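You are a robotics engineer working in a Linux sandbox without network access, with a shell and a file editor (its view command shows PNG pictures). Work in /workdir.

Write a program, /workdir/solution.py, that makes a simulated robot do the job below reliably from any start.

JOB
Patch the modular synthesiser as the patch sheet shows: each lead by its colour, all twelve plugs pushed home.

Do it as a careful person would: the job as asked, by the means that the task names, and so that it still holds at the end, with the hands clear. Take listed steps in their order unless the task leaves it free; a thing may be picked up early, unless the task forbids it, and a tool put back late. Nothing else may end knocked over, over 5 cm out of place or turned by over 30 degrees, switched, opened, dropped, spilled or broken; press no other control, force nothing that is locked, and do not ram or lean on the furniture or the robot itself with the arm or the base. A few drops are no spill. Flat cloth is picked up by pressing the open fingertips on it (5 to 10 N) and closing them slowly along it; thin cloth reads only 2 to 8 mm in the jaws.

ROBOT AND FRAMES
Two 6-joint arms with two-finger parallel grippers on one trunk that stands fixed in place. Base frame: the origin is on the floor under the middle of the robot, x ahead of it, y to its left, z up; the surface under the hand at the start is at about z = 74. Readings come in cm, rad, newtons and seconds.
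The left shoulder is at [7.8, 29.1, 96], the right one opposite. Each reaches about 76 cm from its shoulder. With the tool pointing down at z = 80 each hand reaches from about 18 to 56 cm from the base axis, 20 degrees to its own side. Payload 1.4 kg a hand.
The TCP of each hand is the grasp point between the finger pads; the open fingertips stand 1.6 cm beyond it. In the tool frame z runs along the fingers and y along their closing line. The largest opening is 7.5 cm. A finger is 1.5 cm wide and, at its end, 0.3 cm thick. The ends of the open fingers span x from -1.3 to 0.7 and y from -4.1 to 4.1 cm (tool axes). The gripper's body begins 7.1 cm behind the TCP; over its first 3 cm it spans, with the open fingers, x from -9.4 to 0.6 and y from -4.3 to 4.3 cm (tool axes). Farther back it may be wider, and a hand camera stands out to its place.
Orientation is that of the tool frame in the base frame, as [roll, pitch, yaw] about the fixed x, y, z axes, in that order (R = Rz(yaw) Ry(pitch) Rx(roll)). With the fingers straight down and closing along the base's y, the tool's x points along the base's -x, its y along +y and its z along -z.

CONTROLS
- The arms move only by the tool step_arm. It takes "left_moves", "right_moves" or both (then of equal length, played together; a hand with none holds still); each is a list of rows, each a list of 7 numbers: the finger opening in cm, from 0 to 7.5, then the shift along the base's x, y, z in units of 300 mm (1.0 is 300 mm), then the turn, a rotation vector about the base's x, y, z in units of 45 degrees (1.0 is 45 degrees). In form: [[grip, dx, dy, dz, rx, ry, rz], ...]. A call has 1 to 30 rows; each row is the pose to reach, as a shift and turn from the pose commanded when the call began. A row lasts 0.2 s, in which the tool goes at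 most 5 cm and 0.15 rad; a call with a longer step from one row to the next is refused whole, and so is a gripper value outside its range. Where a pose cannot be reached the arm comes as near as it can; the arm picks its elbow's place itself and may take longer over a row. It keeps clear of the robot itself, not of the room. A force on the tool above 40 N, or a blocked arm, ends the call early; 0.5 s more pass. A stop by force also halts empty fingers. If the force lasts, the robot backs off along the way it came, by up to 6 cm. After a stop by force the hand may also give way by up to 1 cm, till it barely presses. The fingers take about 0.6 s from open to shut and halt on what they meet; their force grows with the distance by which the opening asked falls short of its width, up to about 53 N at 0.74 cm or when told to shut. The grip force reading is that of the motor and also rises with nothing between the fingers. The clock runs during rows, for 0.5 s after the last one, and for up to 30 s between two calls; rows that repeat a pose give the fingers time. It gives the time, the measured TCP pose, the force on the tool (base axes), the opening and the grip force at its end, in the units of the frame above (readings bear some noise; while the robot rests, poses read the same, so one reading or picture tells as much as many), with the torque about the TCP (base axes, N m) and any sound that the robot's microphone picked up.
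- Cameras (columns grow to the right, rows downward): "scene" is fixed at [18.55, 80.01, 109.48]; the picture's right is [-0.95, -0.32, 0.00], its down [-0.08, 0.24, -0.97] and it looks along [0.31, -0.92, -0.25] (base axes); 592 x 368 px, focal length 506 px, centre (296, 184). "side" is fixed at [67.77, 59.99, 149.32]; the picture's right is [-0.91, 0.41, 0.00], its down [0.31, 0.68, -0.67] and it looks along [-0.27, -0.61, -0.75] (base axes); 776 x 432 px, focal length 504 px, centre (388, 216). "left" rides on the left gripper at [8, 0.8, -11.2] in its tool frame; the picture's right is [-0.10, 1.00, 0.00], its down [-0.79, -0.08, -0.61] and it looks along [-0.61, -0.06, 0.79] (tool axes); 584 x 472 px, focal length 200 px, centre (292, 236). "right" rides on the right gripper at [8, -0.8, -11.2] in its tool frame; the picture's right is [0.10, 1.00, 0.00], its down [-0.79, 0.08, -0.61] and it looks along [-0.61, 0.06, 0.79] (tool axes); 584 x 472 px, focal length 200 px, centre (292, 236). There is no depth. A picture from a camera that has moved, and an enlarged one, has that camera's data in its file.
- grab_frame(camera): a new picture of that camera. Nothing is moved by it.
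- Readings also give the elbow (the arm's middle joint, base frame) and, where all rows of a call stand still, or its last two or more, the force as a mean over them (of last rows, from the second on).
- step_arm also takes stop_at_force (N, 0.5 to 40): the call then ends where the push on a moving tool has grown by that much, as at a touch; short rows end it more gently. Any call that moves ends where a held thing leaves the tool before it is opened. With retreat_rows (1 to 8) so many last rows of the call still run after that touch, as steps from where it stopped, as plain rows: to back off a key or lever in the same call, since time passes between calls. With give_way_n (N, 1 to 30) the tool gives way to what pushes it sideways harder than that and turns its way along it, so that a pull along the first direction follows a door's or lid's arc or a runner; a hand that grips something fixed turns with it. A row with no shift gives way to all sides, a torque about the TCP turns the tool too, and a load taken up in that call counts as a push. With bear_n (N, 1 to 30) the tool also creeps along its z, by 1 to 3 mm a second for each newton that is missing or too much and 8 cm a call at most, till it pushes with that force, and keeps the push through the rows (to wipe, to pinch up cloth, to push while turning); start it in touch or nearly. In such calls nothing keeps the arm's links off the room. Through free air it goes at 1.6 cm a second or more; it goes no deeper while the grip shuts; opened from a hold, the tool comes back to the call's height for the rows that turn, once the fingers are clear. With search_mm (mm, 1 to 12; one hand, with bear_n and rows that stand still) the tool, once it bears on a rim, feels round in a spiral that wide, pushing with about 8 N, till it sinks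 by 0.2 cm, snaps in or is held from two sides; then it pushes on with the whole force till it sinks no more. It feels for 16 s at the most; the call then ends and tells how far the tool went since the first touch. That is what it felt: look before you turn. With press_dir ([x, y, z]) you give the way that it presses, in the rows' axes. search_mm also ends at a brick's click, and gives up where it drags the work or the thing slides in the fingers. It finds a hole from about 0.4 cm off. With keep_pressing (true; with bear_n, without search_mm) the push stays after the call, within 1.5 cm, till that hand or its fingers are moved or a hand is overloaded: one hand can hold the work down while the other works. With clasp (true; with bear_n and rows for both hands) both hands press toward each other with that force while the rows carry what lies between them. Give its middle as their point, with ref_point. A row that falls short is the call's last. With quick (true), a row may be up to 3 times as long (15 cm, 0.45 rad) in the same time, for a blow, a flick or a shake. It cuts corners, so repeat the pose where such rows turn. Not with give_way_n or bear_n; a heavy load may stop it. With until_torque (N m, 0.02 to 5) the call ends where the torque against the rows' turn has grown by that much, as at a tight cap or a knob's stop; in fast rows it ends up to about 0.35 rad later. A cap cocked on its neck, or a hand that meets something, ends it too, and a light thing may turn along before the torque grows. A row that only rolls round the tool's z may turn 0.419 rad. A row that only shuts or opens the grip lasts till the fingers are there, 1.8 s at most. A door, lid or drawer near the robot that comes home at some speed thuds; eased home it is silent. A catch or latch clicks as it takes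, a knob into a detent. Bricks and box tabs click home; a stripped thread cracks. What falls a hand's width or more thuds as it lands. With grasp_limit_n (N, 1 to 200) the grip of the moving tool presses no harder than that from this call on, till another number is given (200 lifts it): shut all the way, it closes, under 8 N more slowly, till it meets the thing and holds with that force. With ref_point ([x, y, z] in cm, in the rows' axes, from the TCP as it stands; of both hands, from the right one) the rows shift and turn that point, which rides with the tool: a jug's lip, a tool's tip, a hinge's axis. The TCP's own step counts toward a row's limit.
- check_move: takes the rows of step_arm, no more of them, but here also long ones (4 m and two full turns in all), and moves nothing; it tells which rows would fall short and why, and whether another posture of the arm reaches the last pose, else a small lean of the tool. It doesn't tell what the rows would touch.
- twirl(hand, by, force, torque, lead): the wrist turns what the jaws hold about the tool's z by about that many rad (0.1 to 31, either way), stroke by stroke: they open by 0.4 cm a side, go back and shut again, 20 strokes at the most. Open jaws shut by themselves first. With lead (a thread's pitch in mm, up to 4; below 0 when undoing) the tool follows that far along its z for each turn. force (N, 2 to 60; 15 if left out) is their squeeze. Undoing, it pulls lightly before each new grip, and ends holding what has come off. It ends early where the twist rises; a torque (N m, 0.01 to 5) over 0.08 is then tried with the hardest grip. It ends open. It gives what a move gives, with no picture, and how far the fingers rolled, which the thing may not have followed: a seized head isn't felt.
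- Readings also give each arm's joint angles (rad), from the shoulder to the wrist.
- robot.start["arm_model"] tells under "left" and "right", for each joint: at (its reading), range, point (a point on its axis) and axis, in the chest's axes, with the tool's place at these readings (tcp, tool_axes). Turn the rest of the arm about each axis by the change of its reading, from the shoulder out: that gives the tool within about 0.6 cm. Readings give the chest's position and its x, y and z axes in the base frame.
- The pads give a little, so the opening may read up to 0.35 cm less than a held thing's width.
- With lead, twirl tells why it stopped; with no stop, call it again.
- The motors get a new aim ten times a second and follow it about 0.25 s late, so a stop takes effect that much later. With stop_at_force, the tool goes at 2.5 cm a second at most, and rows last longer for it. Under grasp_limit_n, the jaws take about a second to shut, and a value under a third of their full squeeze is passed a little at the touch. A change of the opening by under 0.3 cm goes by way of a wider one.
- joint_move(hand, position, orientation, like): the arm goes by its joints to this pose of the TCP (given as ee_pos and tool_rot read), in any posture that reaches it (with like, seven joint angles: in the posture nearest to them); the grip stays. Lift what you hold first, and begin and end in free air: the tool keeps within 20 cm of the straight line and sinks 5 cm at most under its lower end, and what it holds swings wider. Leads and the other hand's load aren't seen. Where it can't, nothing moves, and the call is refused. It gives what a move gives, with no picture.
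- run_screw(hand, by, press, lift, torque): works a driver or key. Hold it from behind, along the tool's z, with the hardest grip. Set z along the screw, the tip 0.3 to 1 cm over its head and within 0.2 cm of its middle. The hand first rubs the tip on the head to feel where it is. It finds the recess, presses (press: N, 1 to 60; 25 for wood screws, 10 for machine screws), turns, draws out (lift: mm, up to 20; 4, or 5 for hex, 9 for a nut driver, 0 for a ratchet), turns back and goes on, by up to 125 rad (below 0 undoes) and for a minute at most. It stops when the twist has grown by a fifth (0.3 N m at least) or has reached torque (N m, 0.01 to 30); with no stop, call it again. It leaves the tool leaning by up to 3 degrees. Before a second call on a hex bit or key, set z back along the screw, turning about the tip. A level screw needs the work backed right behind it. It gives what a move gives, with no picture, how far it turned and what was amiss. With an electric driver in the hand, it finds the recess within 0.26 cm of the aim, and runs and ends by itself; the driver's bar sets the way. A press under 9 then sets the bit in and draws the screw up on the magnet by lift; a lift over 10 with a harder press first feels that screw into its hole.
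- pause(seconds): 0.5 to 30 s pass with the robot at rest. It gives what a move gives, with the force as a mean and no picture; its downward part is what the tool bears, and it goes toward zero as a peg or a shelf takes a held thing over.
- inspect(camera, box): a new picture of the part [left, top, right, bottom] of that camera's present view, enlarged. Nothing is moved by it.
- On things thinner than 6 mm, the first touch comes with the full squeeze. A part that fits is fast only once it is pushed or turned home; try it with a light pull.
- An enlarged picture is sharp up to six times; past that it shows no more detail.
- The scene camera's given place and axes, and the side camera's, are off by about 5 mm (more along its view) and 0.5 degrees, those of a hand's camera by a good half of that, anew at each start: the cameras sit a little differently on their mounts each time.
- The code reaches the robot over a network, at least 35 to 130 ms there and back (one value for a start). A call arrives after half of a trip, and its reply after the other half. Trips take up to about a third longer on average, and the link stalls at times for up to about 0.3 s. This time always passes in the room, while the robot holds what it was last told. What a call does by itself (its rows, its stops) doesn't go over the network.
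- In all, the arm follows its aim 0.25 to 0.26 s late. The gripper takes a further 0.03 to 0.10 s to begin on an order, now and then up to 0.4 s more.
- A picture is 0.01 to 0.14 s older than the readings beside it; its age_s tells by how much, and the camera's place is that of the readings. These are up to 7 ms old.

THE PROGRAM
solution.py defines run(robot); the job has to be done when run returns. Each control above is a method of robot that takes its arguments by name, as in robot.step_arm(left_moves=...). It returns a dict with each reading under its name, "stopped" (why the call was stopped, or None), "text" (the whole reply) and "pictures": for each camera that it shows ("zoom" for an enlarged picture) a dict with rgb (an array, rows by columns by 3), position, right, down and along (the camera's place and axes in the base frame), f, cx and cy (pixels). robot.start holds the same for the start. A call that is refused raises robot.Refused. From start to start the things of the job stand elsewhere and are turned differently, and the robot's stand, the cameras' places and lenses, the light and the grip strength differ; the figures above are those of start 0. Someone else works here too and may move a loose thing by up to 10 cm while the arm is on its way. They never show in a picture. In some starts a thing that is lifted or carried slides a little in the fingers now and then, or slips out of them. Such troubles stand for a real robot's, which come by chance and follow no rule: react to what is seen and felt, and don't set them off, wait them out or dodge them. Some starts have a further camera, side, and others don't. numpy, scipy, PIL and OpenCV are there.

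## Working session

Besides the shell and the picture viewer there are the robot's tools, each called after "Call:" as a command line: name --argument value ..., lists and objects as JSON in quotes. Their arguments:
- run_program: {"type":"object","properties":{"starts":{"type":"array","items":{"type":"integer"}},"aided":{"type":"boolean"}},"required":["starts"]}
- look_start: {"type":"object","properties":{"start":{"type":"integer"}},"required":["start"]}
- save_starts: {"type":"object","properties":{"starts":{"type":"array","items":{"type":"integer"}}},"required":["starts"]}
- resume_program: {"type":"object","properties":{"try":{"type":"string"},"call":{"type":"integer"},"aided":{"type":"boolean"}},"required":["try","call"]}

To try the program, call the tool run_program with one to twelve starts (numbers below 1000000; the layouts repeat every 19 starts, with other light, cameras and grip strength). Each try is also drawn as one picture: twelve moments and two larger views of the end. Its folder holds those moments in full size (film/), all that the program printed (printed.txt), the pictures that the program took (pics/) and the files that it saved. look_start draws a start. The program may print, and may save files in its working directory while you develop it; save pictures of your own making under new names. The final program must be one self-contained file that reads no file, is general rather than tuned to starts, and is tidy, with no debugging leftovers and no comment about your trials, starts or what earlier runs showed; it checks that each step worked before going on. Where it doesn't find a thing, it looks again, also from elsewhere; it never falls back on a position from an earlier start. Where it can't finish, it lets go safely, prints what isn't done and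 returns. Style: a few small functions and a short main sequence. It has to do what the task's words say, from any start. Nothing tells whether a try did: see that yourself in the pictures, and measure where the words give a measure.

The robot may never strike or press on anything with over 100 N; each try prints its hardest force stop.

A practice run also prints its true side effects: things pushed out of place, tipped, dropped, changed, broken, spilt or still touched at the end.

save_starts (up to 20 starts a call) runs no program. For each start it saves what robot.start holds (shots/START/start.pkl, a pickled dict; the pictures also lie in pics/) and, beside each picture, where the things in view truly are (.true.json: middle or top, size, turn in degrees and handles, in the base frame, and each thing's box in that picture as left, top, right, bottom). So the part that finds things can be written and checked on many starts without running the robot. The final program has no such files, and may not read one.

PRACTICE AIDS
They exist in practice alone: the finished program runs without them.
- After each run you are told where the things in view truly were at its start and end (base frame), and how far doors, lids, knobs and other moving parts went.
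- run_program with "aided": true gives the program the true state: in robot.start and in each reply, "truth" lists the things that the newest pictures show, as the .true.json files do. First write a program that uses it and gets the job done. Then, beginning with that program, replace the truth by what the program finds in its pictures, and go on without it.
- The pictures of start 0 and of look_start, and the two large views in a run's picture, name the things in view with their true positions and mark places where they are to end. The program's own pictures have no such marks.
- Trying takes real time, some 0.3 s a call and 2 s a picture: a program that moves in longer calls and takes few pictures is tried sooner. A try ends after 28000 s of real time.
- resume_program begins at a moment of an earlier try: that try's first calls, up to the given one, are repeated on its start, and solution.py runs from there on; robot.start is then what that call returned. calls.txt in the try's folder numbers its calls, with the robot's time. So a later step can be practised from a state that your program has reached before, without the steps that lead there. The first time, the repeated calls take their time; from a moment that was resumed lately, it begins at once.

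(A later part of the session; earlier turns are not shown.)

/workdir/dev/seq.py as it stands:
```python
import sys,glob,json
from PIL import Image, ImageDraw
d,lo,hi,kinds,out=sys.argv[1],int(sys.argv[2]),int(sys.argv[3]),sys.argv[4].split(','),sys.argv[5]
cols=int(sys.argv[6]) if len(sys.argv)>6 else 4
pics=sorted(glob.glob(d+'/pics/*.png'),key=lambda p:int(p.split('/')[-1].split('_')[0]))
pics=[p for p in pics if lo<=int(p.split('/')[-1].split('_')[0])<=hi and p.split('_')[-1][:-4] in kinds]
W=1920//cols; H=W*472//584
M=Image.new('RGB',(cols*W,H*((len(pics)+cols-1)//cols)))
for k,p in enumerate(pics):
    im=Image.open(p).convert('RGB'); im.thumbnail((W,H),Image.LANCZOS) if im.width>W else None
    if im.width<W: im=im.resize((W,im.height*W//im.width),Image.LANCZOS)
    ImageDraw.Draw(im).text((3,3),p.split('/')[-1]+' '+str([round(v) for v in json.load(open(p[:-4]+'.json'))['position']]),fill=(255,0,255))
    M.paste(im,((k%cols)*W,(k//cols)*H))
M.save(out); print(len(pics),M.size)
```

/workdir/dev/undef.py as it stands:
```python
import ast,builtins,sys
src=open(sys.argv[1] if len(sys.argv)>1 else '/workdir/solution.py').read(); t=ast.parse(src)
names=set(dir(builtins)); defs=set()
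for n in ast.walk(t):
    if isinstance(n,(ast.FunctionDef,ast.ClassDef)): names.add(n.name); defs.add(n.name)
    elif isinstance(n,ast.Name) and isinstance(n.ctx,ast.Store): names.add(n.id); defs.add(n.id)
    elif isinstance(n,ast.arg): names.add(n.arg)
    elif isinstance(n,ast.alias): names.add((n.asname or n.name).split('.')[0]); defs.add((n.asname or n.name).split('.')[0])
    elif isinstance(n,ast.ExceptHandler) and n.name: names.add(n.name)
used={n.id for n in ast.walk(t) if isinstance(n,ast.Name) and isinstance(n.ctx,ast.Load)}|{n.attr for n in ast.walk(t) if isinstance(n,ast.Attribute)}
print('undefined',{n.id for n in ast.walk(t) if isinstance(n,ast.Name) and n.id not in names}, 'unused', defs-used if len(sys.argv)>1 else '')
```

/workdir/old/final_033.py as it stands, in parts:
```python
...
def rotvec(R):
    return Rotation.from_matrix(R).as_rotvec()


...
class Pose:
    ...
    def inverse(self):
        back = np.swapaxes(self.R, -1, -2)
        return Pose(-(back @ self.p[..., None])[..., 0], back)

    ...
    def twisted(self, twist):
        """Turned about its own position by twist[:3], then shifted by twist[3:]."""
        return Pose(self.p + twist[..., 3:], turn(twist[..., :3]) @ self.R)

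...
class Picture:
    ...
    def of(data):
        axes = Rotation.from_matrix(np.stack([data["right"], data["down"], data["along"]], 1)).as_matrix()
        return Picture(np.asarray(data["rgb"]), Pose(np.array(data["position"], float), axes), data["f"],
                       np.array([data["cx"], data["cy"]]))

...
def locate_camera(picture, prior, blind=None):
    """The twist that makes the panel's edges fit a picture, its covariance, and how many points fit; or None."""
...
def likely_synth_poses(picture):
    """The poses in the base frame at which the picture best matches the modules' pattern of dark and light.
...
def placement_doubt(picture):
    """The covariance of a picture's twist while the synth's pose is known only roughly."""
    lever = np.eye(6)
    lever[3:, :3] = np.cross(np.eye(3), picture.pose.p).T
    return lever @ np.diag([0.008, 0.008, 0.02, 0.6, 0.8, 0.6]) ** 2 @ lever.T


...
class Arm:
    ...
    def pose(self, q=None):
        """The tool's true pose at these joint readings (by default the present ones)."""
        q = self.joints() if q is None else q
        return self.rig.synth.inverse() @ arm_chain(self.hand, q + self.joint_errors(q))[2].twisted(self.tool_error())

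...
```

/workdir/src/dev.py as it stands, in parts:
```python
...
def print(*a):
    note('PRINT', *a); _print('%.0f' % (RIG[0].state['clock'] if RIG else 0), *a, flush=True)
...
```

```bash
cd /workdir && cat src/a_geom.py src/b_pic.py
```

```text
"""Patch the modular synthesiser as its patch sheet shows.

Lengths are in cm. Work is planned in the synth frame: the origin lies on the panel in the middle of the rear row
of jacks, x points to the rear, y to the left and z up.
"""
from contextlib import suppress
from dataclasses import dataclass, replace
from itertools import chain

import cv2
import numpy as np
from scipy.spatial import cKDTree
from scipy.spatial.transform import Rotation

X, Y, Z = np.eye(3)
HANDS = ("left", "right")

# The patch: each lead's hue (degrees), length, and two jacks, in an order in which no plug bars the way to a later one.
LEADS = {"orange": (24, 22, "FILTER OUT", "AMP IN"), "red": (1.5, 22, "SEQ PITCH", "OSC PITCH"),
         "yellow": (49, 28, "ENV GATE", "SEQ GATE"), "blue": (223.5, 32, "OSC PULSE", "FILTER IN"),
         "green": (136, 24, "LFO SINE", "FILTER CUTOFF"), "purple": (264, 34, "ENV OUT", "AMP LEVEL")}

# The synthesiser.
MODULES = {"SEQ": ("CLOCK", "PITCH", "GATE"), "OSC": ("PITCH", "PULSE", "SINE"), "ENV": ("GATE", "PEAK", "OUT"),
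           "LFO": ("RESET", "RAMP", "SINE"), "FILTER": ("IN", "OUT", "CUTOFF"), "AMP": ("IN", "OUT", "LEVEL")}
JACKS = {f"{module} {name}": np.array([x, 17.5 - 7 * m + y, 0.0])
         for m, (module, names) in enumerate(MODULES.items())
         for name, (x, y) in zip(names, ((0, 1.75), (0, -1.75), (-3.4, 0)))}
DARK_MODULES = (0, 3)
PANEL_FRONT, PANEL_REAR = -5.52, 7.93
CASE = (-5.8, -22.3, -9), (8.1, 22.3, 0)
TABLE = -5.0
TABLE_HEIGHT = 74.0

# A plug's pose has z along the pin and its origin FACE behind the front face. The profile is the radius by z.
FACE, PIN_LENGTH, PLUG_RADIUS = 1.0, 1.4, 0.6
TIP = (FACE + PIN_LENGTH) * Z
PLUG_PROFILE = ((-2.45, -2.4, -1.62, -1.6, -1.2, FACE), (0.2, 0.265, 0.38, 0.45, 0.6, 0.6))
LOOSE = 0.25  # a plug that stands higher than this above the panel is not home
ROUNDS = 3

# The arms.
SHOULDERS = {"left": np.array([6.0, 30.0, 96.0]), "right": np.array([6.0, -30.0, 96.0])}
TRUNK = ((-20, -1, 76), (17.5, 45.5, 86)), ((-2, 23, 76), (14, 37, 125))  # two boxes; its right half mirrors them
SHOULDER_OFFSET, UPPER_ARM, FOREARM, FOREARM_BEND, WRIST_LINK = 2.0, 26.4, 25.225, 0.2402, 7.4
WRIST_TO_TCP = np.array([4.4, 0.0, 16.63])
FINGERTIP = np.array([0.125, 0.0, 1.6])
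JOINT_LOW = np.array([-2.5, -1.5, 0.47, -1.51, -1.35, -2.03])
JOINT_HIGH = np.array([2.5, 2.0, 3.02, 1.51, 1.35, 2.03])
EASY_LOW, EASY_HIGH = JOINT_LOW + [0, 0, 0.08, 0.11, 0, 0], JOINT_HIGH - [0, 0, 0, 0.11, 0, 0]  # for passing through
SLACK = np.array([0.005, 0.0135, 0.009, 0.006, 0.008, 0.0065])  # rad by which friction keeps each joint behind its aim
STIFFNESS = np.array([8000, 8000, 8000, 1000, 1000, 1000])  # N cm / rad


# ---------------------------------------------------------------- geometry

def norm(v):
    return np.linalg.norm(v, axis=-1)


def unit(v):
    return v / (norm(v)[..., None] + 1e-12)


def dot(a, b):
    return (a * b).sum(-1)


def heading(angle):
    return np.stack([np.cos(angle), np.sin(angle), 0 * angle], -1)


def turn(rotvec):
    return Rotation.from_rotvec(rotvec).as_matrix()


def rotvec(R):
    return Rotation.from_matrix(R).as_rotvec()


@dataclass
class Pose:
    """A position and three axes (the columns of R), or a stack of such."""
    p: np.ndarray
    R: np.ndarray

    def __matmul__(self, other):
        return Pose(self.p + (self.R @ other.p[..., None])[..., 0], self.R @ other.R)

    def __getitem__(self, index):
        return Pose(self.p[index], self.R[index])

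    def inverse(self):
        back = np.swapaxes(self.R, -1, -2)
        return Pose(-(back @ self.p[..., None])[..., 0], back)

    def outer(self, points):
        return points @ np.swapaxes(self.R, -1, -2) + self.p[..., None, :]

    def inner(self, points):
        return (points - self.p[..., None, :]) @ self.R

    def shifted(self, by):
        p = self.p + by
        return Pose(p, np.broadcast_to(self.R, p.shape + (3,)))

    def twisted(self, twist):
        """Turned about its own position by twist[:3], then shifted by twist[3:]."""
        return Pose(self.p + twist[..., 3:], turn(twist[..., :3]) @ self.R)

    def twist_to(self, other):
        return np.concatenate([rotvec(other.R @ np.swapaxes(self.R, -1, -2)), other.p - self.p], -1)


def pointing(p, z):
    """Poses at p with their z along the given directions."""
    p, z = np.broadcast_arrays(p, unit(z))
    x = unit(np.cross(np.where(abs(z[..., 2:]) < 0.95, Z, X), z))
    return Pose(p, np.stack([x, np.cross(z, x), z], -1))


def aligned(plug, other):
    """The pose `other`, spun about its z to be as like `plug` as can be."""
    a, b = plug.R[:, 2], other.R[:, 2]
    return Pose(other.p, turn(unit(np.cross(a, b)) * np.arctan2(norm(np.cross(a, b)), a @ b)) @ plug.R)


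def home_pose(jack):
    return pointing(JACKS[jack] + FACE * Z, -Z)


def joint_angles(hand, tool):
    """The joint angles for tool poses in the base frame. Where one is out of reach, the arm comes out straight."""
    x, y, z = np.moveaxis(tool.R, -1, 0)
    wrist = tool.p - tool.R @ WRIST_TO_TCP - SHOULDERS[hand]
    swing = np.arctan2(wrist[..., 1], wrist[..., 0])
    out, side = heading(swing), heading(swing + np.pi / 2)
    pitch = np.arctan2(dot(z, out), z[..., 2]) % (2 * np.pi)
    hinge = np.sin(pitch)[..., None] * Z - np.cos(pitch)[..., None] * out
    r = norm(wrist[..., :2]) - SHOULDER_OFFSET - WRIST_LINK * np.sin(pitch)
    h = wrist[..., 2] - WRIST_LINK * np.cos(pitch)
    bend = np.arccos(np.clip((r * r + h * h - UPPER_ARM ** 2 - FOREARM ** 2) / (2 * UPPER_ARM * FOREARM), -1, 1))
    lift = np.arctan2(r, h) - np.arctan2(FOREARM * np.sin(bend), UPPER_ARM + FOREARM * np.cos(bend))
    return np.stack([swing, lift, bend + FOREARM_BEND, pitch - lift - bend - FOREARM_BEND,
                     np.arcsin(np.clip(dot(z, side), -1, 1)), np.arctan2(dot(y, hinge), -dot(x, hinge))], -1)


def joint_margin(q):
    return np.minimum(q - JOINT_LOW, JOINT_HIGH - q).min(-1)


def limited(q, low=JOINT_LOW, high=JOINT_HIGH):
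    """Joint angles cut to their ranges. An arm that is too straight bends without turning away."""
    return np.clip(q + np.maximum(low[2] - q[..., 2:3], 0) * [0, -0.49, 1, -0.51, 0, 0], low, high)


def arm_chain(hand, q):
    """For joint angles: a point on each joint's axis, each axis, and the tool's pose, in the base frame."""
    swing, lift, elbow, nod, yaw, roll = np.moveaxis(q[..., None], -2, 0)
    out, side = heading(swing[..., 0]), heading(swing[..., 0] + np.pi / 2)

    def link(pitch):
        return np.sin(pitch) * out + np.cos(pitch) * Z

    pitch = lift + elbow + nod
    steps = [SHOULDERS[hand] + 0 * out, SHOULDER_OFFSET * out, UPPER_ARM * link(lift),
             FOREARM * link(lift + elbow - FOREARM_BEND), WRIST_LINK * link(pitch), 0 * out]
    points = np.cumsum(np.stack(steps, -2), -2)
    hinge = link(pitch - np.pi / 2)
    z = np.cos(yaw) * link(pitch) + np.sin(yaw) * side
    x = np.sin(roll) * np.cross(hinge, z) - np.cos(roll) * hinge
    R = np.stack([x, np.cross(z, x), z], -1)
    axes = np.stack([Z + 0 * out, side, side, side, hinge, z], -2)
    return points, axes, Pose(points[..., -1, :] + R @ WRIST_TO_TCP, R)


def box_distance(points, low, high):
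    beyond = np.maximum(np.float32(low) - points, points - np.float32(high))
    return norm(np.maximum(beyond, 0)) + np.minimum(beyond.max(-1), 0)


def finely(path):
    """A path with nine more points between each two."""
    return np.vstack([np.linspace(a, b, 10, endpoint=False) for a, b in zip(path, path[1:])] + [path[-1]])


def grid(*axes):
    """Every combination of the values, one a row."""
    return np.stack(np.meshgrid(*axes, indexing="ij"), -1).reshape(-1, len(axes)).astype(float)


# ---------------------------------------------------------------- pictures

@dataclass
class Picture:
    rgb: np.ndarray
    pose: Pose
    f: float
    centre: np.ndarray
    white: np.ndarray = 1.0

    @staticmethod
    def of(data):
        axes = Rotation.from_matrix(np.stack([data["right"], data["down"], data["along"]], 1)).as_matrix()
        return Picture(np.asarray(data["rgb"]), Pose(np.array(data["position"], float), axes), data["f"],
                       np.array([data["cx"], data["cy"]]))

    @property
    def size(self):
        return np.array(self.rgb.shape[1::-1])

    def pixels(self, points, pose=None):
        seen = (pose or self.pose).inner(points)
        return np.where(seen[..., 2:] > 1, self.centre + self.f * seen[..., :2] / np.maximum(seen[..., 2:], 1), -1e4)

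    def rays(self, pixels):
        """The ways from the camera through pixels, each 1 cm deep."""
        return np.concatenate([(pixels - self.centre) / self.f, 1 + 0 * pixels[..., :1]], -1) @ self.pose.R.T

    def scale(self, point):
        """Pixels per cm at a point."""
        return self.f / dot(point - self.pose.p, self.pose.R[:, 2])

    def shows(self, pixels, border=0):
        return ((pixels > border) & (pixels < self.size - border)).all(-1)

    def normals(self, points, tangents, outward):
        """The picture's unit normals to edges that run along `tangents`, on the side of `outward`."""
        here = self.pixels(points)
        normal = unit((self.pixels(points + 0.01 * tangents) - here)[:, ::-1] * [1, -1])
        return normal * np.sign(dot(self.pixels(points + 0.01 * outward) - here, normal))[:, None]


def sample(image, pixels):
    grid = (pixels.reshape(-1, pixels.shape[-2], 2) - 0.5).astype(np.float32)
    return cv2.remap(image, grid, None, cv2.INTER_LINEAR).reshape(pixels.shape[:-1] + image.shape[2:])


def blur(image, sigma):
    return cv2.GaussianBlur(image, (0, 0), sigma)


def nearest_edge(image, pixels, normals, reach, mask=None):
    """Along each normal, the place of the nearest strong rise of a grey image, and the rise there.

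    With a mask, the image is in colour, and any change of it counts where the mask rises.
    """
    steps = np.arange(-reach - 1, reach + 1.1, 0.5)
    places = pixels[:, None] + steps[:, None] * normals[:, None]
    profile = sample(image, places)
    rise, steps, places = profile[:, 2:] - profile[:, :-2], steps[1:-1], places[:, 1:-1]
    if mask is not None:
        inside, outside = (sample(mask, places + gap * normals[:, None]) for gap in (3, -3))
        rise = norm(rise) * np.clip(3 * (inside - outside), 0, 1)
    best = np.clip(np.argmax(rise * np.exp(-0.22 * (steps / reach) ** 2), 1), 1, len(steps) - 2)
    before, peak, after = (rise[np.arange(len(best)), best + k] for k in (-1, 0, 1))
    is_peak = (peak >= before) & (peak >= after)
    offset = steps[best] + is_peak * 0.25 * (before - after) / np.minimum(before - 2 * peak + after, -1e-6)
    return pixels + offset[:, None] * normals, np.maximum(peak, 0) * is_peak


def robust_fit(errors, x, prior, weights, tolerance):
    """Minimise errors(x), in pixels, with a Gaussian prior about 0; gives x, its covariance and the errors."""
    for _ in range(4):
        e = errors(x + np.vstack([0 * x, 1e-4 * np.eye(len(x))]))
        slope, e = (e[1:] - e[0]).T / 1e-4, e[0]
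        w = 4 * weights / (1 + (e / tolerance) ** 2)
        covariance = np.linalg.inv(slope.T @ (slope * w[:, None]) + np.linalg.inv(prior))
        x = x - covariance @ (slope.T @ (w * e) + np.linalg.solve(prior, x))
    return x, covariance, e


def random_search(score, prior, blurs):
    """The offset with the best score(offsets, blur), sought among ever closer samples of a Gaussian prior."""
    rng, x, spread = np.random.default_rng(0), np.zeros(len(prior)), prior
    for k, sigma in enumerate(blurs):
        samples = rng.multivariate_normal(x, spread, 500 if k else 2000)
        best = samples[np.argsort(-score(samples, sigma))[:25]]
        x = best[:8 if k else 1].mean(0)
        spread = 0.7 * (best - x).T @ (best - x) / len(best) + 0.2 * spread
    return x


# ---------------------------------------------------------------- seeing the panel

def panel_edges():
    """Points on the panel's edges, the direction to the brighter side of each, and its weight (1 for printed circles)."""
    edges = []

    def circle(x, y, radius, sign, count):
        edges.extend([*(np.array([x, y, 0]) + radius * e), *(sign * e), 1.0]
                     for e in heading(np.arange(count) * 2 * np.pi / count))

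    for m in range(len(MODULES)):
        y, sign = 17.5 - 7 * m, -1 if m in DARK_MODULES else 1
        for x, dy in ((0, 1.75), (0, -1.75), (-3.4, 0)):
            circle(x, y + dy, 0.22, 1, 8)
            circle(x, y + dy, 0.53, sign, 12)
        for x, dy in ((7.5, 2.71), (7.5, -2.71), (-5.085, 2.71), (-5.085, -2.71)):
            circle(x, y + dy, 0.225, sign, 6)
        if sign > 0:
            edges.extend([PANEL_FRONT, y + dy, 0, *X, 0.7] for dy in np.arange(-3, 3.1, 0.5))
            edges.extend([PANEL_REAR, y + dy, 0, *-X, 0.2] for dy in np.arange(-3, 3.1, 0.5))
    for y, sign in ((14, -1), (0, 1), (-7, -1), (-21, 1)):
        edges.extend([x, y, 0, *(sign * Y), 0.7] for x in np.arange(-5.2, 7.8, 0.4))
    edges = np.array(edges)
    return edges[:, :3], edges[:, 3:6], edges[:, 6]


def locate_camera(picture, prior, blind=None):
    """The twist that makes the panel's edges fit a picture, its covariance, and how many points fit; or None."""
    points, brighter, weights = panel_edges()
    keep = picture.shows(picture.pixels(points), 4)
    if blind is not None:
        keep &= sample(blind, picture.pixels(points)) == 0
    if keep.sum() < 60:
        return None
    points, brighter, weights = points[keep], brighter[keep], weights[keep]
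    normals = picture.normals(points, np.cross(brighter, Z), brighter)
    grey = np.log(picture.rgb.astype(np.float32).mean(2) + 25)

    def pixels(twists):
        return picture.pixels(points, picture.pose.twisted(twists))

    def score(twists, sigma):
        slope = np.dstack(np.gradient(blur(grey, sigma))[::-1]) * np.float32(2.5 * sigma)
        return dot(sample(slope / (norm(slope)[..., None] + 0.25), pixels(twists)), normals) @ weights

    doubt = np.median(pixels(np.random.default_rng(0).multivariate_normal(np.zeros(6), prior, 30)).std(0))
    twist = random_search(score, prior, np.geomspace(max(1.5, doubt / 5), 1.2, 9 if doubt > 6 else 4))
    smooth = blur(grey, 0.8)
    for reach in (5, 3, 2, 2):
        found, rise = nearest_edge(smooth, pixels(twist), normals, reach)
        usable = (rise > 0.03) & picture.shows(found, 4)
        twist, covariance, errors = robust_fit(lambda t: dot(pixels(t) - found, normals), twist, 4 * prior,
                                               usable * weights * np.minimum(rise / 0.1, 1), reach / 4)
    fitting = usable & (abs(errors) < 0.8)
    circles = weights == 1
    note('panel', int(fitting[circles].sum()), int(circles.sum()), int(fitting[~circles].sum()), int((~circles).sum()), 'doubt %.1f' % doubt, np.degrees(twist[:3]), twist[3:])  # DEV
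    count = fitting[circles].sum()
    return (twist, covariance, count) if count >= max(30, 0.25 * circles.sum()) else None


def flat_pose(x, y, yaw):
    return Pose(np.stack([x, y, 0 * x + TABLE_HEIGHT - TABLE], -1), turn(np.multiply.outer(yaw, Z)))


def likely_synth_poses(picture):
    """The poses in the base frame at which the picture best matches the modules' pattern of dark and light.

    As the pattern repeats after three modules, each is followed by the poses that far to its sides.
    """
    points = grid([-5, -2, 1.5, 7.3], np.arange(-20.1, 21, 1.75), [0])
    pattern = np.where(np.isin((21 - points[:, 1]) // 7, DARK_MODULES), -1.0, 1.0)
    pattern = unit(pattern - pattern.mean())
    grey = blur(np.log(picture.rgb.astype(np.float32).mean(2) + 25), 1.0)

    def match(places):
        seen = sample(grey, picture.pixels(flat_pose(*places.T).outer(points)))
        seen -= seen.mean(1, keepdims=True)
        return seen @ pattern / (norm(seen) + 1)

    places = grid(np.arange(25, 80, 2), np.arange(-60, 60, 2), np.arange(-1.6, 1.6, 0.08))
    scores = np.concatenate([match(part) for part in np.array_split(places, 20)])
    for _ in range(3):
        rough = places[np.argmax(scores)]
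        scores[norm((places - rough) / [6, 6, 0.3]) < 1] = -1
        pose = flat_pose(*rough + random_search(lambda by, _: match(rough + by), np.diag([1, 1, 0.04]) ** 2, range(4)))
        yield from (pose.shifted(aside * pose.R[:, 1]) for aside in (0, 21, -21))


def placement_doubt(picture):
    """The covariance of a picture's twist while the synth's pose is known only roughly."""
    lever = np.eye(6)
    lever[3:, :3] = np.cross(np.eye(3), picture.pose.p).T
    return lever @ np.diag([0.008, 0.008, 0.02, 0.6, 0.8, 0.6]) ** 2 @ lever.T


def grey_tint(picture):
    """The tint with which the picture shows the grey table and the panel."""
    points = grid(np.arange(-21, 8), np.arange(-21, 22), [0])
    points[points[:, 0] < -6, 2] = TABLE
    pixels = picture.pixels(points)
    colours = sample(picture.rgb, pixels[picture.shows(pixels)]) + 1.0
    colours = colours[colours.min(1) >= np.median(colours.min(1))]
    return np.median(colours / colours.mean(1, keepdims=True), 0)
```

```bash
cd /workdir && cat dev/endheights.py; ls runs/033_start301 | head -30; ls runs/033_start301/pics | head -60; head -40 runs/033_start301/printed.txt; cat dev/final.sh; ls dev
```

```text
import sys,glob,json,importlib.util
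import numpy as np
from PIL import Image
from dataclasses import replace
from multiprocessing import Pool
spec=importlib.util.spec_from_file_location('S','old/final_026.py'); S=importlib.util.module_from_spec(spec); sys.modules['S']=S; spec.loader.exec_module(S)
def load(p):
    d=json.load(open(p[:-4]+'.json')); d['rgb']=np.array(Image.open(p).convert('RGB')); return S.Picture.of(d)
def synth_of(start):
    things=json.load(open(f'shots/{start%19}/pics/000_scene.true.json'))['things']
    t=[t for t in things if 'synth' in t['name']][0]
    return t
def one(d):
    start=int(d.split('start')[-1])
    pics=sorted(glob.glob(d+'/pics/*.png'),key=lambda p:int(p.split('/')[-1].split('_')[0]))
    # synth pose from the first fixed-camera zoom
    view=load([p for p in pics if 'scene' in p][0]); synth=None
    zoom=load([p for p in pics if 'zoom' in p][0])
    for rough in S.likely_synth_poses(view):
        pic=replace(zoom,pose=rough.inverse()@zoom.pose)
        f=S.locate_camera(pic,S.placement_doubt(pic))
        if f and f[2]>200:
            synth=zoom.pose@pic.pose.twisted(f[0]).inverse(); break
    if synth is None: return start,None
    # the final check: from the last but ... whole hand picture on
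    out={j:[] for c in S.LEADS for j in S.LEADS[c][2:]}
    col={j:c for c in S.LEADS for j in S.LEADS[c][2:]}
    tw=None
    for p in pics[-11:]:
        pic=load(p); pic.pose=synth.inverse()@pic.pose
        if 'zoom' not in p:
            f=S.locate_camera(pic,S.spread(0.06,1.8)); tw=f[0] if f else None; at=pic.pose.p
            continue
        if tw is None or S.norm(at-pic.pose.p)>0.3 or pic.pose.p[2]<9: continue
        pic.pose=pic.pose.twisted(tw)
        f=S.locate_camera(pic,S.spread(0.004,0.1))
        if f: pic.pose=pic.pose.twisted(f[0])
        for j in out:
            if pic.shows(pic.pixels(np.array([S.JACKS[j],S.JACKS[j]+3*S.Z])),25).all():
                h=S.height_in_jack(pic,j,col[j])
                if h is not None: out[j].append(round(float(h),2))
    return start,out
if __name__=='__main__':
    with Pool(4) as P:
        for s,o in P.map(one,sorted(glob.glob(f'runs/{sys.argv[1]}_start*'))):
            if o is None: print(s,'no synth'); continue
            rest=[h for j,v in o.items() if j not in('FILTER OUT','AMP IN') for h in v]
            print(s,'FILTER OUT',o['FILTER OUT'],'AMP IN',o['AMP IN'],'| others n',len(rest),'median %.2f min %.2f max %.2f'%(np.median(rest),min(rest),max(rest)) if rest else '')
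calls.txt
film
film.png
pics
printed.txt
solution.py
000_left.json
000_left.png
000_right.json
000_right.png
000_scene.json
000_scene.png
000_side.json
000_side.png
006_scene.json
006_scene.png
007_zoom.json
007_zoom.png
008_zoom.json
008_zoom.png
009_zoom.json
009_zoom.png
010_zoom.json
010_zoom.png
011_zoom.json
011_zoom.png
012_zoom.json
012_zoom.png
013_zoom.json
013_zoom.png
015_zoom.json
015_zoom.png
016_zoom.json
016_zoom.png
017_side.json
017_side.png
018_zoom.json
018_zoom.png
019_zoom.json
019_zoom.png
020_zoom.json
020_zoom.png
021_zoom.json
021_zoom.png
022_zoom.json
022_zoom.png
024_zoom.json
024_zoom.png
025_zoom.json
025_zoom.png
026_zoom.json
026_zoom.png
027_zoom.json
027_zoom.png
030_left.json
030_left.png
031_zoom.json
031_zoom.png
033_left.json
033_left.png
034_zoom.json
034_zoom.png
035_zoom.json
035_zoom.png
039_left.json
039_left.png
Trouble: the jaws didn't close on the plug alone
Trouble: the jaws didn't close on the plug alone
Trouble: the hand's camera doesn't show the panel
Trouble: the orange plug isn't where it was seen
Trouble: the hand's camera doesn't show the panel
Trouble: the hand's camera doesn't show the panel
Trouble: the hand's camera doesn't show the panel
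Trouble: the hand's camera doesn't show the panel
Trouble: the hand's camera doesn't show the panel
Trouble: the hand's camera doesn't show the panel
Trouble: the hand's camera doesn't show the panel
Trouble: the hand's camera doesn't show the panel
Trouble: the hand's camera doesn't show the panel
Trouble: the hand's camera doesn't show the panel
Trouble: the hand's camera doesn't show the panel
Trouble: the hand's camera doesn't show the panel
Trouble: the hand's camera doesn't show the panel
Trouble: the hand's camera doesn't show the panel
Trouble: the hand's camera doesn't show the panel
Trouble: the hand's camera doesn't show the panel
Trouble: the hand's camera doesn't show the panel
Trouble: the hand's camera doesn't show the panel
Trouble: the hand's camera doesn't show the panel
Trouble: the hand's camera doesn't show the panel
Trouble: the hand's camera doesn't show the panel
Trouble: the hand's camera doesn't show the panel
Trouble: the hand's camera doesn't show the panel
Trouble: the hand's camera doesn't show the panel
Trouble: the hand's camera doesn't show the panel
Trouble: the hand's camera doesn't show the panel
Trouble: the hand's camera doesn't show the panel
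Trouble: the hand's camera doesn't show the panel
Trouble: the blue plug isn't where it was seen
Trouble: the hand's camera doesn't show the panel
Trouble: the hand's camera doesn't show the panel
Trouble: the hand's camera doesn't show the panel
Trouble: the hand's camera doesn't show the panel
Trouble: the hand's camera doesn't show the panel
Trouble: the hand's camera doesn't show the panel
Trouble: the hand's camera doesn't show the panel
#!/bin/bash
cd /workdir; cat src/[a-y]_*.py | grep -v "# DEV$" > solution.py; python3 -m py_compile solution.py; python3 dev/undef.py solution.py; awk 'length>124' solution.py; wc solution.py
at.py
b.sh
base0.py
before.py
cal.pkl
e1.py
e10.py
e11.py
e12.py
e2.py
e3.py
e4.py
e5.py
e6.py
e7.py
e8.py
e9.py
ed.py
endheights.py
endheights2.py
endmont.py
final.sh
gv.py
kin.py
kin0.py
last.py
lib.py
looks.pkl
lowmoves.py
meas.py
mock.py
mont.py
multi.py
mv.py
mv2.py
p.sh
p1.py
plot.py
q.sh
rake.py
reach.py
reg.py
seq.py
sh.py
sheets.py
synths.pkl
t1.py
t10.py
t100.py
t101.py
t102.py
t103.py
t104.py
t105.py
t106.py
t107.py
t108.py
t109.py
t11.py
t110.py
t111.py
t112.py
t113.py
t114.py
t115.py
t12.py
t13.py
t2.py
t20.py
t21.py
t22.py
t23.py
t24.py
t3.py
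t30.py
t31.py
t32.py
t33.py
t34.py
t4.py
t40.py
t41.py
t5.py
t50.py
t51.py
t52.py
t53.py
t54.py
t6.py
t60.py
t61.py
t62.py
t63.py
t64.py
t65.py
t66.py
t67.py
t68.py
t69.py
t7.py
t70.py
t71.py
t72.py
t73.py
t8.py
t80.py
t81.py
t82.py
t83.py
t84.py
t85.py
t86.py
t87.py
t88.py
t89.py
t9.py
t90.py
t91.py
t92.py
t93.py
t94.py
t95.py
takes.pkl
takes.py
u.py
undef.py
x.py
```

```bash
cd /workdir && cat > dev/t120.py <<'E'
import sys,glob,json,importlib.util
import numpy as np
from PIL import Image
from dataclasses import replace
spec=importlib.util.spec_from_file_location('S','old/final_033.py'); S=importlib.util.module_from_spec(spec); sys.modules['S']=S; spec.loader.exec_module(S)
def load(p):
    d=json.load(open(p[:-4]+'.json')); d['rgb']=np.array(Image.open(p).convert('RGB')); return S.Picture.of(d)
d=sys.argv[1]
pics=sorted(glob.glob(d+'/pics/*.png'),key=lambda p:int(p.split('/')[-1].split('_')[0]))
num=lambda p:int(p.split('/')[-1].split('_')[0])
start=int(d.split('start')[-1])
print([t for t in json.load(open(f'shots/{start%19}/pics/000_scene.true.json'))['things'] if 'synth' in t['name']])
known=None
i=0
pics=[p for p in pics if num(p)>0 and num(p)<int(sys.argv[2])]
from itertools import chain
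for i,p in enumerate(pics):
    if 'scene' in p or 'side' in p:
        view=load(p); print(p)
        zs=[]
        for z in pics[i+1:]:
            if 'zoom' in z: zs.append(z)
            else: break
        for z,rough in zip(zs,chain([known] if known else [],S.likely_synth_poses(view))):
            pic=load(z); pic.pose=rough.inverse()@view.pose
            f=S.locate_camera(pic,S.placement_doubt(pic))
            r=lambda P:(np.round(P.p,2),round(np.degrees(S.rotvec(P.R)[2]),2))
            if f:
                synth=view.pose@pic.pose.twisted(f[0]).inverse()
                print('  ',z[-14:],r(rough),'->',f[2],r(synth))
            else: print('  ',z[-14:],r(rough),'-> none')
E
OMP_NUM_THREADS=1 python3 dev/t120.py runs/033_start301 30
```

```text
[]
runs/033_start301/pics/006_scene.png
   s/007_zoom.png (array([59.06, 31.97, 79.  ]), np.float64(45.43)) -> none
   s/008_zoom.png (array([44.1 , 46.71, 79.  ]), np.float64(45.43)) -> none
   s/009_zoom.png (array([74.02, 17.24, 79.  ]), np.float64(45.43)) -> none
   s/010_zoom.png (array([75.18, 15.91, 79.  ]), np.float64(-99.66)) -> none
   s/011_zoom.png (array([95.88, 12.39, 79.  ]), np.float64(-99.66)) -> none
   s/012_zoom.png (array([54.48, 19.43, 79.  ]), np.float64(-99.66)) -> none
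   s/013_zoom.png (array([76.65, 28.53, 79.  ]), np.float64(-93.8)) -> none
   s/015_zoom.png (array([97.6 , 27.13, 79.  ]), np.float64(-93.8)) -> none
   s/016_zoom.png (array([55.69, 29.92, 79.  ]), np.float64(-93.8)) -> none
runs/033_start301/pics/017_side.png
   s/018_zoom.png (array([56.65, 32.41, 79.  ]), np.float64(46.04)) -> none
   s/019_zoom.png (array([41.53, 46.98, 79.  ]), np.float64(46.04)) -> none
   s/020_zoom.png (array([71.76, 17.83, 79.  ]), np.float64(46.04)) -> none
   s/021_zoom.png (array([36.45, 47.43, 79.  ]), np.float64(45.02)) -> none
   s/022_zoom.png (array([21.6 , 62.28, 79.  ]), np.float64(45.02)) -> none
   s/024_zoom.png (array([51.31, 32.59, 79.  ]), np.float64(45.02)) -> 178 (array([51.26, 32.2 , 79.08]), np.float64(44.99))
   s/025_zoom.png (array([42.1 , 51.46, 79.  ]), np.float64(47.45)) -> none
   s/026_zoom.png (array([26.63, 65.66, 79.  ]), np.float64(47.45)) -> none
   s/027_zoom.png (array([57.57, 37.26, 79.  ]), np.float64(47.45)) -> none
```

View /workdir/runs/033_start301/pics/006_scene.png

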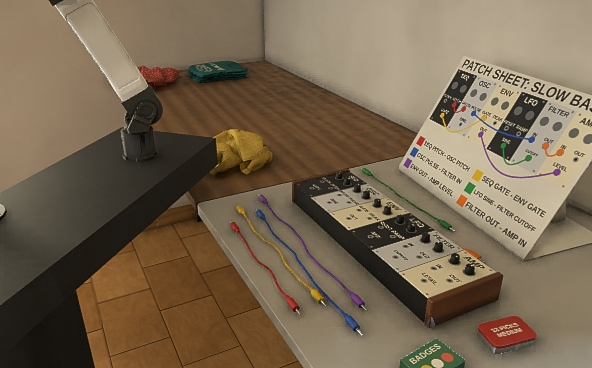

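```bash
cd /workdir && python3 -c "
import json
d=json.load(open('shots/16/pics/000_scene.true.json'))
for t in d['things']: print({k:t[k] for k in t if k!='box'})
" | cut -c1-260; OMP_NUM_THREADS=1 python3 dev/t120.py runs/033_start301 320 | tail -12; python3 dev/seq.py runs/033_start301 6 27 zoom,scene,side tmp/s1.png 5
```

```text
{'name': 'red patch lead', 'centre': [36.7, 17.5, 74.3], 'corners': [[44.3, 9.5, 74.6], [44.3, 9.5, 74.6], [28.9, 25.3, 74.6], [28.9, 25.3, 74.6]], 'top_z': 74.6}
{'name': 'red plug', 'centre': [27.4, 26.9, 74.6], 'size': [1.2, 1.2, 4.8], 'yaw': 45.0, 'tilt': 90, 'foot_top_z': [73.9, 75.3]}
{'name': 'red plug', 'centre': [45.8, 8.0, 74.6], 'size': [1.2, 1.2, 4.8], 'yaw': -136.0, 'tilt': 90, 'foot_top_z': [73.9, 75.3]}
{'name': 'yellow patch lead', 'centre': [37.2, 22.2, 74.3], 'corners': [[47.4, 12.5, 74.6], [47.4, 12.5, 74.6], [27.2, 32.0, 74.6], [27.2, 32.0, 74.6]], 'top_z': 74.6}
{'name': 'yellow plug', 'centre': [25.7, 33.5, 74.6], 'size': [1.2, 1.2, 4.8], 'yaw': -135.0, 'tilt': 90, 'foot_top_z': [73.9, 75.3]}
{'name': 'yellow plug', 'centre': [48.9, 11.0, 74.6], 'size': [1.2, 1.2, 4.8], 'yaw': 46.0, 'tilt': 90, 'foot_top_z': [73.9, 75.3]}
{'name': 'blue patch lead', 'centre': [42.9, 19.7, 74.3], 'corners': [[53.9, 8.2, 74.6], [31.9, 31.4, 74.6], [31.9, 31.4, 74.6], [53.9, 8.2, 74.6]], 'top_z': 74.6}
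{'name': 'blue plug', 'centre': [30.4, 33.0, 74.6], 'size': [1.2, 1.2, 4.8], 'yaw': -137.0, 'tilt': 90, 'foot_top_z': [73.9, 75.3]}
{'name': 'blue plug', 'centre': [55.4, 6.6, 74.6], 'size': [1.2, 1.2, 4.8], 'yaw': 44.0, 'tilt': 90, 'foot_top_z': [73.9, 75.3]}
{'name': 'green patch lead', 'centre': [57.1, 49.8, 74.3], 'corners': [[65.4, 41.2, 74.6], [65.4, 41.2, 74.6], [48.7, 58.3, 74.6], [48.7, 58.3, 74.6]], 'top_z': 74.6}
{'name': 'green plug', 'centre': [47.1, 59.9, 74.6], 'size': [1.2, 1.2, 4.8], 'yaw': 45.0, 'tilt': 90, 'foot_top_z': [73.9, 75.3]}
{'name': 'green plug', 'centre': [67.0, 39.6, 74.6], 'size': [1.2, 1.2, 4.8], 'yaw': -136.0, 'tilt': 90, 'foot_top_z': [73.9, 75.3]}
{'name': 'purple patch lead', 'centre': [41.8, 25.6, 74.3], 'corners': [[53.6, 13.4, 74.6], [53.6, 13.4, 74.6], [29.9, 37.8, 74.6], [29.9, 37.8, 74.6]], 'top_z': 74.6}
{'name': 'purple plug', 'centre': [28.4, 39.4, 74.6], 'size': [1.2, 1.2, 4.8], 'yaw': -137.0, 'tilt': 90, 'foot_top_z': [74.0, 75.2]}
{'name': 'purple plug', 'centre': [55.2, 11.8, 74.6], 'size': [1.2, 1.2, 4.8], 'yaw': 45.0, 'tilt': 90, 'foot_top_z': [74.0, 75.2]}
{'name': 'orange patch lead', 'centre': [62.4, 39.0, 74.3], 'corners': [[70.7, 31.7, 74.6], [70.7, 31.7, 74.6], [54.2, 46.3, 74.6], [54.2, 46.3, 74.6]], 'top_z': 74.6}
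   s/018_zoom.png (array([56.65, 32.41, 79.  ]), np.float64(46.04)) -> none
   s/019_zoom.png (array([41.53, 46.98, 79.  ]), np.float64(46.04)) -> none
   s/020_zoom.png (array([71.76, 17.83, 79.  ]), np.float64(46.04)) -> none
   s/021_zoom.png (array([36.45, 47.43, 79.  ]), np.float64(45.02)) -> none
   s/022_zoom.png (array([21.6 , 62.28, 79.  ]), np.float64(45.02)) -> none
   s/024_zoom.png (array([51.31, 32.59, 79.  ]), np.float64(45.02)) -> 178 (array([51.26, 32.2 , 79.08]), np.float64(44.99))
   s/025_zoom.png (array([42.1 , 51.46, 79.  ]), np.float64(47.45)) -> none
   s/026_zoom.png (array([26.63, 65.66, 79.  ]), np.float64(47.45)) -> none
   s/027_zoom.png (array([57.57, 37.26, 79.  ]), np.float64(47.45)) -> none
runs/033_start301/pics/298_scene.png
   s/299_zoom.png (array([56.32, 28.99, 79.  ]), np.float64(44.74)) -> 419 (array([55.79, 29.18, 78.91]), np.float64(44.56))
   s/300_zoom.png (array([41.54, 43.91, 79.  ]), np.float64(44.74)) -> 218 (array([41.06, 44.21, 78.81]), np.float64(44.46))
20 (1920, 1240)
```

View /workdir/tmp/s1.png

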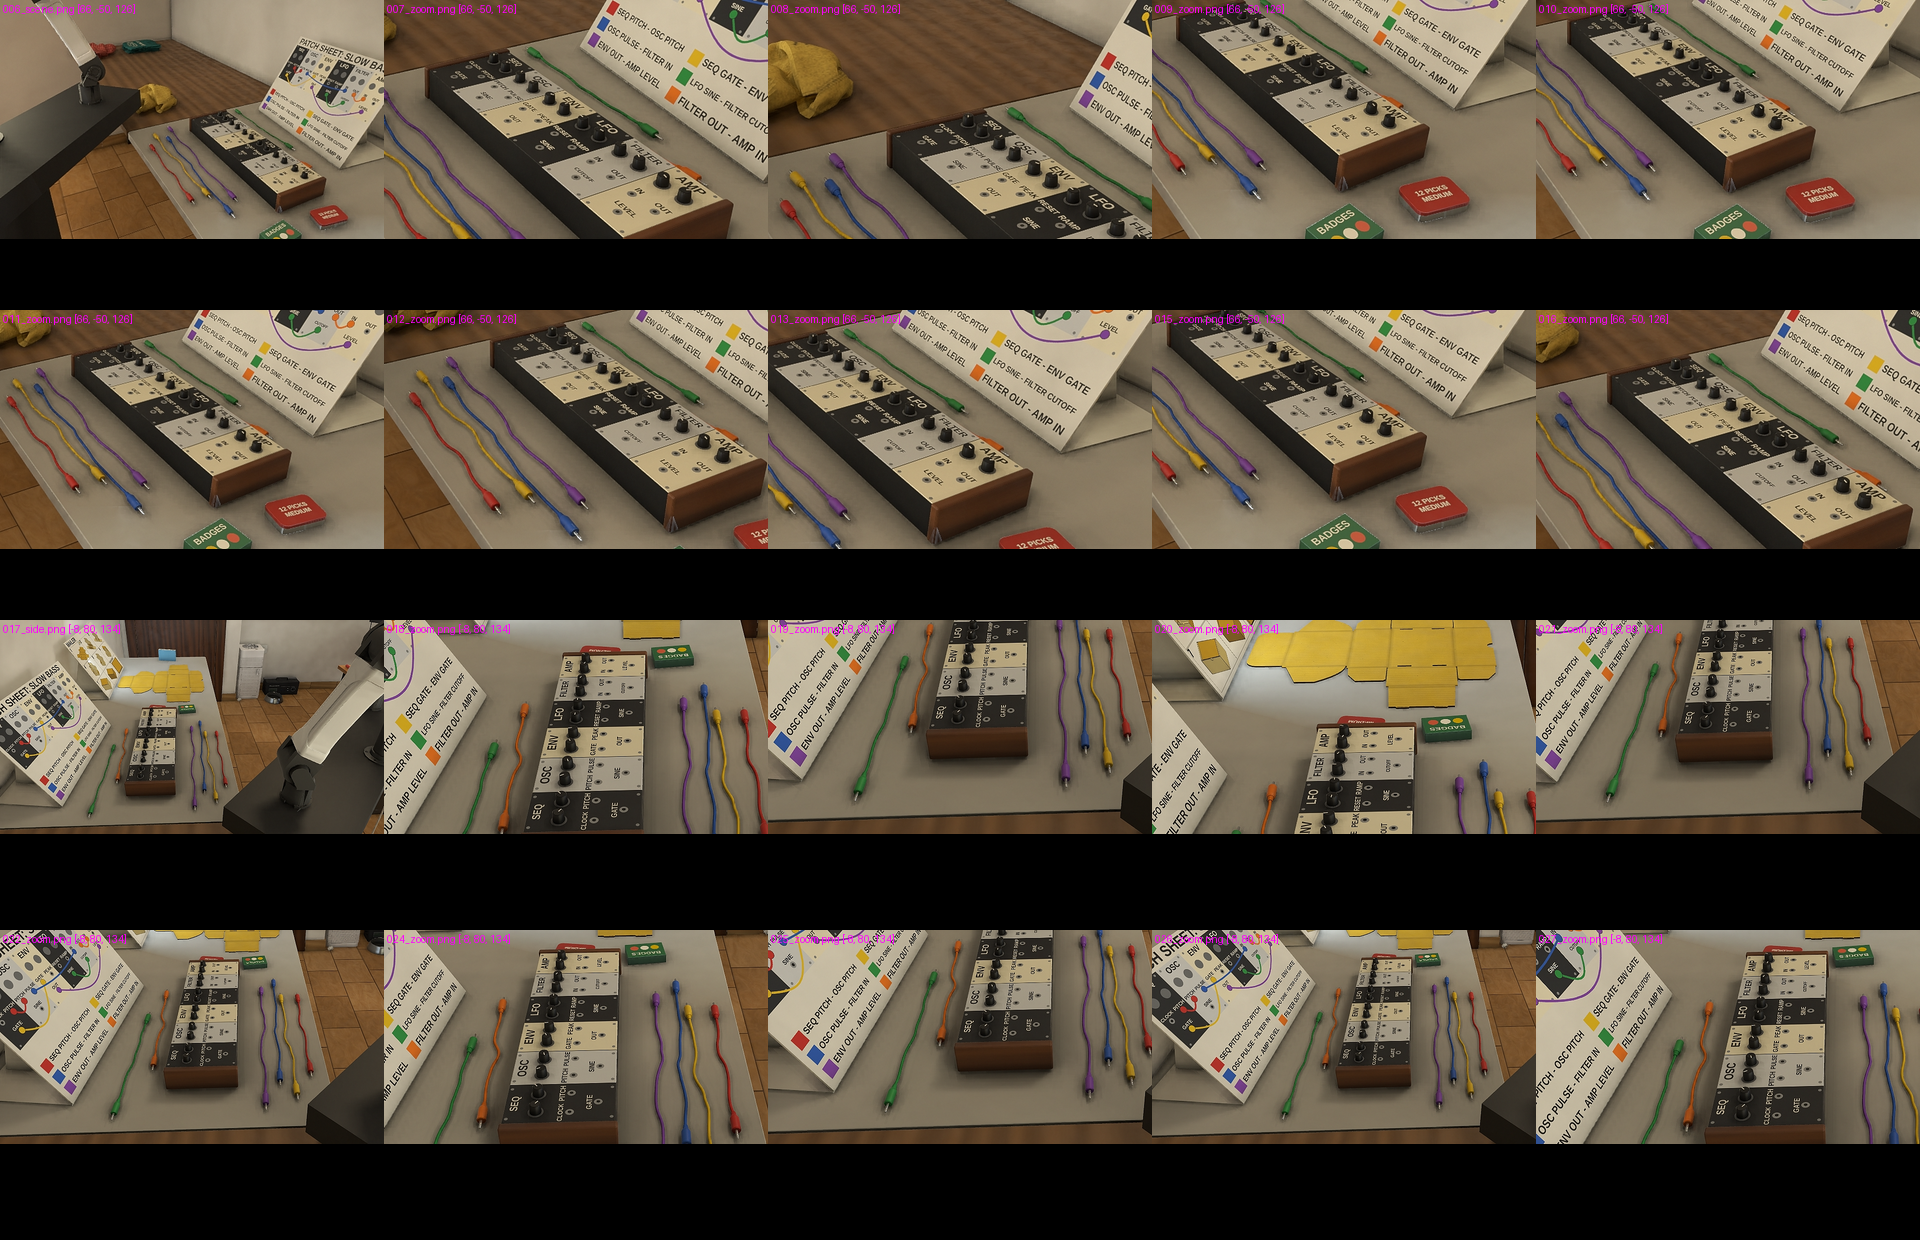

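```bash
cd /workdir && ls runs | wc -l; ls runs | sed 's/_start/ /' | awk '{print $2}' | sort -n | uniq | tr '\n' ' '; echo; ls shots | tr '\n' ' '; nproc; python3 -c "
import pickle
s=pickle.load(open('dev/synths.pkl','rb')); print(type(s)); 
for k in (s if isinstance(s,dict) else range(len(s))): print(k, s[k])
" | head -30; python3 -c "
import json
d=json.load(open('shots/16/pics/000_scene.true.json'))
print([t['name'] for t in d['things']])
d=json.load(open('shots/16/pics/000_side.true.json'))
print([t['name'] for t in d['things']])
"
```

```text
175
0 1 2 3 5 7 9 19 20 21 22 23 24 25 27 28 29 30 32 34 38 46 57 58 59 60 62 66 67 71 76 77 78 81 82 83 85 86 89 90 91 92 94 95 96 97 98 99 100 101 102 103 104 105 106 107 108 109 110 111 112 113 114 115 116 133 135 190 191 192 193 195 197 202 203 204 205 206 208 209 210 211 213 215 216 218 220 222 225 228 229 230 232 234 235 236 237 239 241 244 245 247 248 249 250 252 254 257 259 260 261 263 264 266 267 270 271 272 274 275 276 277 280 281 284 286 287 288 290 292 297 298 300 301 302 303 309 
0 1 10 100 101 102 103 104 106 107 108 109 11 110 111 112 113 114 115 12 13 14 15 16 17 18 2 3 4 5 6 7 8 9 95 96 97 98 99 2
<class 'dict'>
0 (array([53.8224036 ,  7.75403406, 79.        ]), array([[ 0.99992614, -0.01215366,  0.        ],
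       [ 0.01215366,  0.99992614,  0.        ],
       [ 0.        ,  0.        ,  1.        ]]), array([-34.42390021,  72.92321015,  30.69064505]), array([[-0.95181951, -0.07570815,  0.29716646],
       [-0.30665556,  0.23051687, -0.92348489],
       [ 0.00141345, -0.97011868, -0.24262678]]))
1 (array([54.72698687, -3.89726373, 79.        ]), array([[ 0.99457046, -0.10406532,  0.        ],
       [ 0.10406532,  0.99457046,  0.        ],
       [ 0.        ,  0.        ,  1.        ]]), array([-40.93735032, -77.42301267,  37.14815999]), array([[ 0.92179029, -0.12839579,  0.36581031],
       [-0.38761734, -0.28709956,  0.87597183],
       [-0.00744712, -0.94925674, -0.31441402]]))
2 (array([47.26416182, 36.51011259, 79.        ]), array([[ 0.75162243, -0.6595936 ,  0.        ],
       [ 0.6595936 ,  0.75162243,  0.        ],
       [ 0.        ,  0.        ,  1.        ]]), array([-18.20025288, -77.05030301,  47.06061321]), array([[ 9.90587989e-01, -5.95519660e-02,  1.23243659e-01],
       [-1.36876019e-01, -4.35092252e-01,  8.89921169e-01],
       [ 6.25806031e-04, -8.98414323e-01, -4.39148395e-01]]))
3 (array([50.22896293, -5.34280742, 79.        ]), array([[ 9.99999920e-01, -3.99408706e-04,  0.00000000e+00],
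       [ 3.99408706e-04,  9.99999920e-01,  0.00000000e+00],
       [ 0.00000000e+00,  0.00000000e+00,  1.00000000e+00]]), array([-12.28880277,  77.90314116,  36.04919516]), array([[-9.99998645e-01, -1.53341934e-03, -5.98549427e-04],
       [ 8.88987736e-05,  3.12777695e-01, -9.49826355e-01],
       [ 1.64369501e-03, -9.49825122e-01, -3.12777135e-01]]))
4 (array([50.37479987,  0.14673526, 79.        ]), array([[ 0.99885882, -0.04776045,  0.        ],
       [ 0.04776045,  0.99885882,  0.        ],
       [ 0.        ,  0.        ,  1.        ]]), array([-21.16468436, -80.47812104,  38.33066171]), array([[ 0.98507115, -0.06672798,  0.15868899],
       [-0.17186263, -0.32817691,  0.92885044],
       [-0.00990225, -0.94225649, -0.33474566]]))
5 (array([51.50319662, -1.1583651 , 79.        ]), array([[ 0.99993854, -0.01108687,  0.        ],
       [ 0.01108687,  0.99993854,  0.        ],
       [ 0.        ,  0.        ,  1.        ]]), array([-20.69920313,  81.29221361,  27.81166939]), array([[-9.85095613e-01, -3.46257092e-02,  1.68486478e-01],
       [-1.72006201e-01,  2.02328158e-01, -9.64093970e-01],
['red patch lead', 'red plug', 'red plug', 'yellow patch lead', 'yellow plug', 'yellow plug', 'blue patch lead', 'blue plug', 'blue plug', 'green patch lead', 'green plug', 'green plug', 'purple patch lead', 'purple plug', 'purple plug', 'orange patch lead']
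['red patch lead', 'red plug', 'red plug', 'yellow patch lead', 'yellow plug', 'yellow plug', 'blue patch lead', 'blue plug', 'blue plug', 'green patch lead', 'green plug', 'green plug', 'purple patch lead', 'purple plug', 'purple plug', 'orange patch lead']
```

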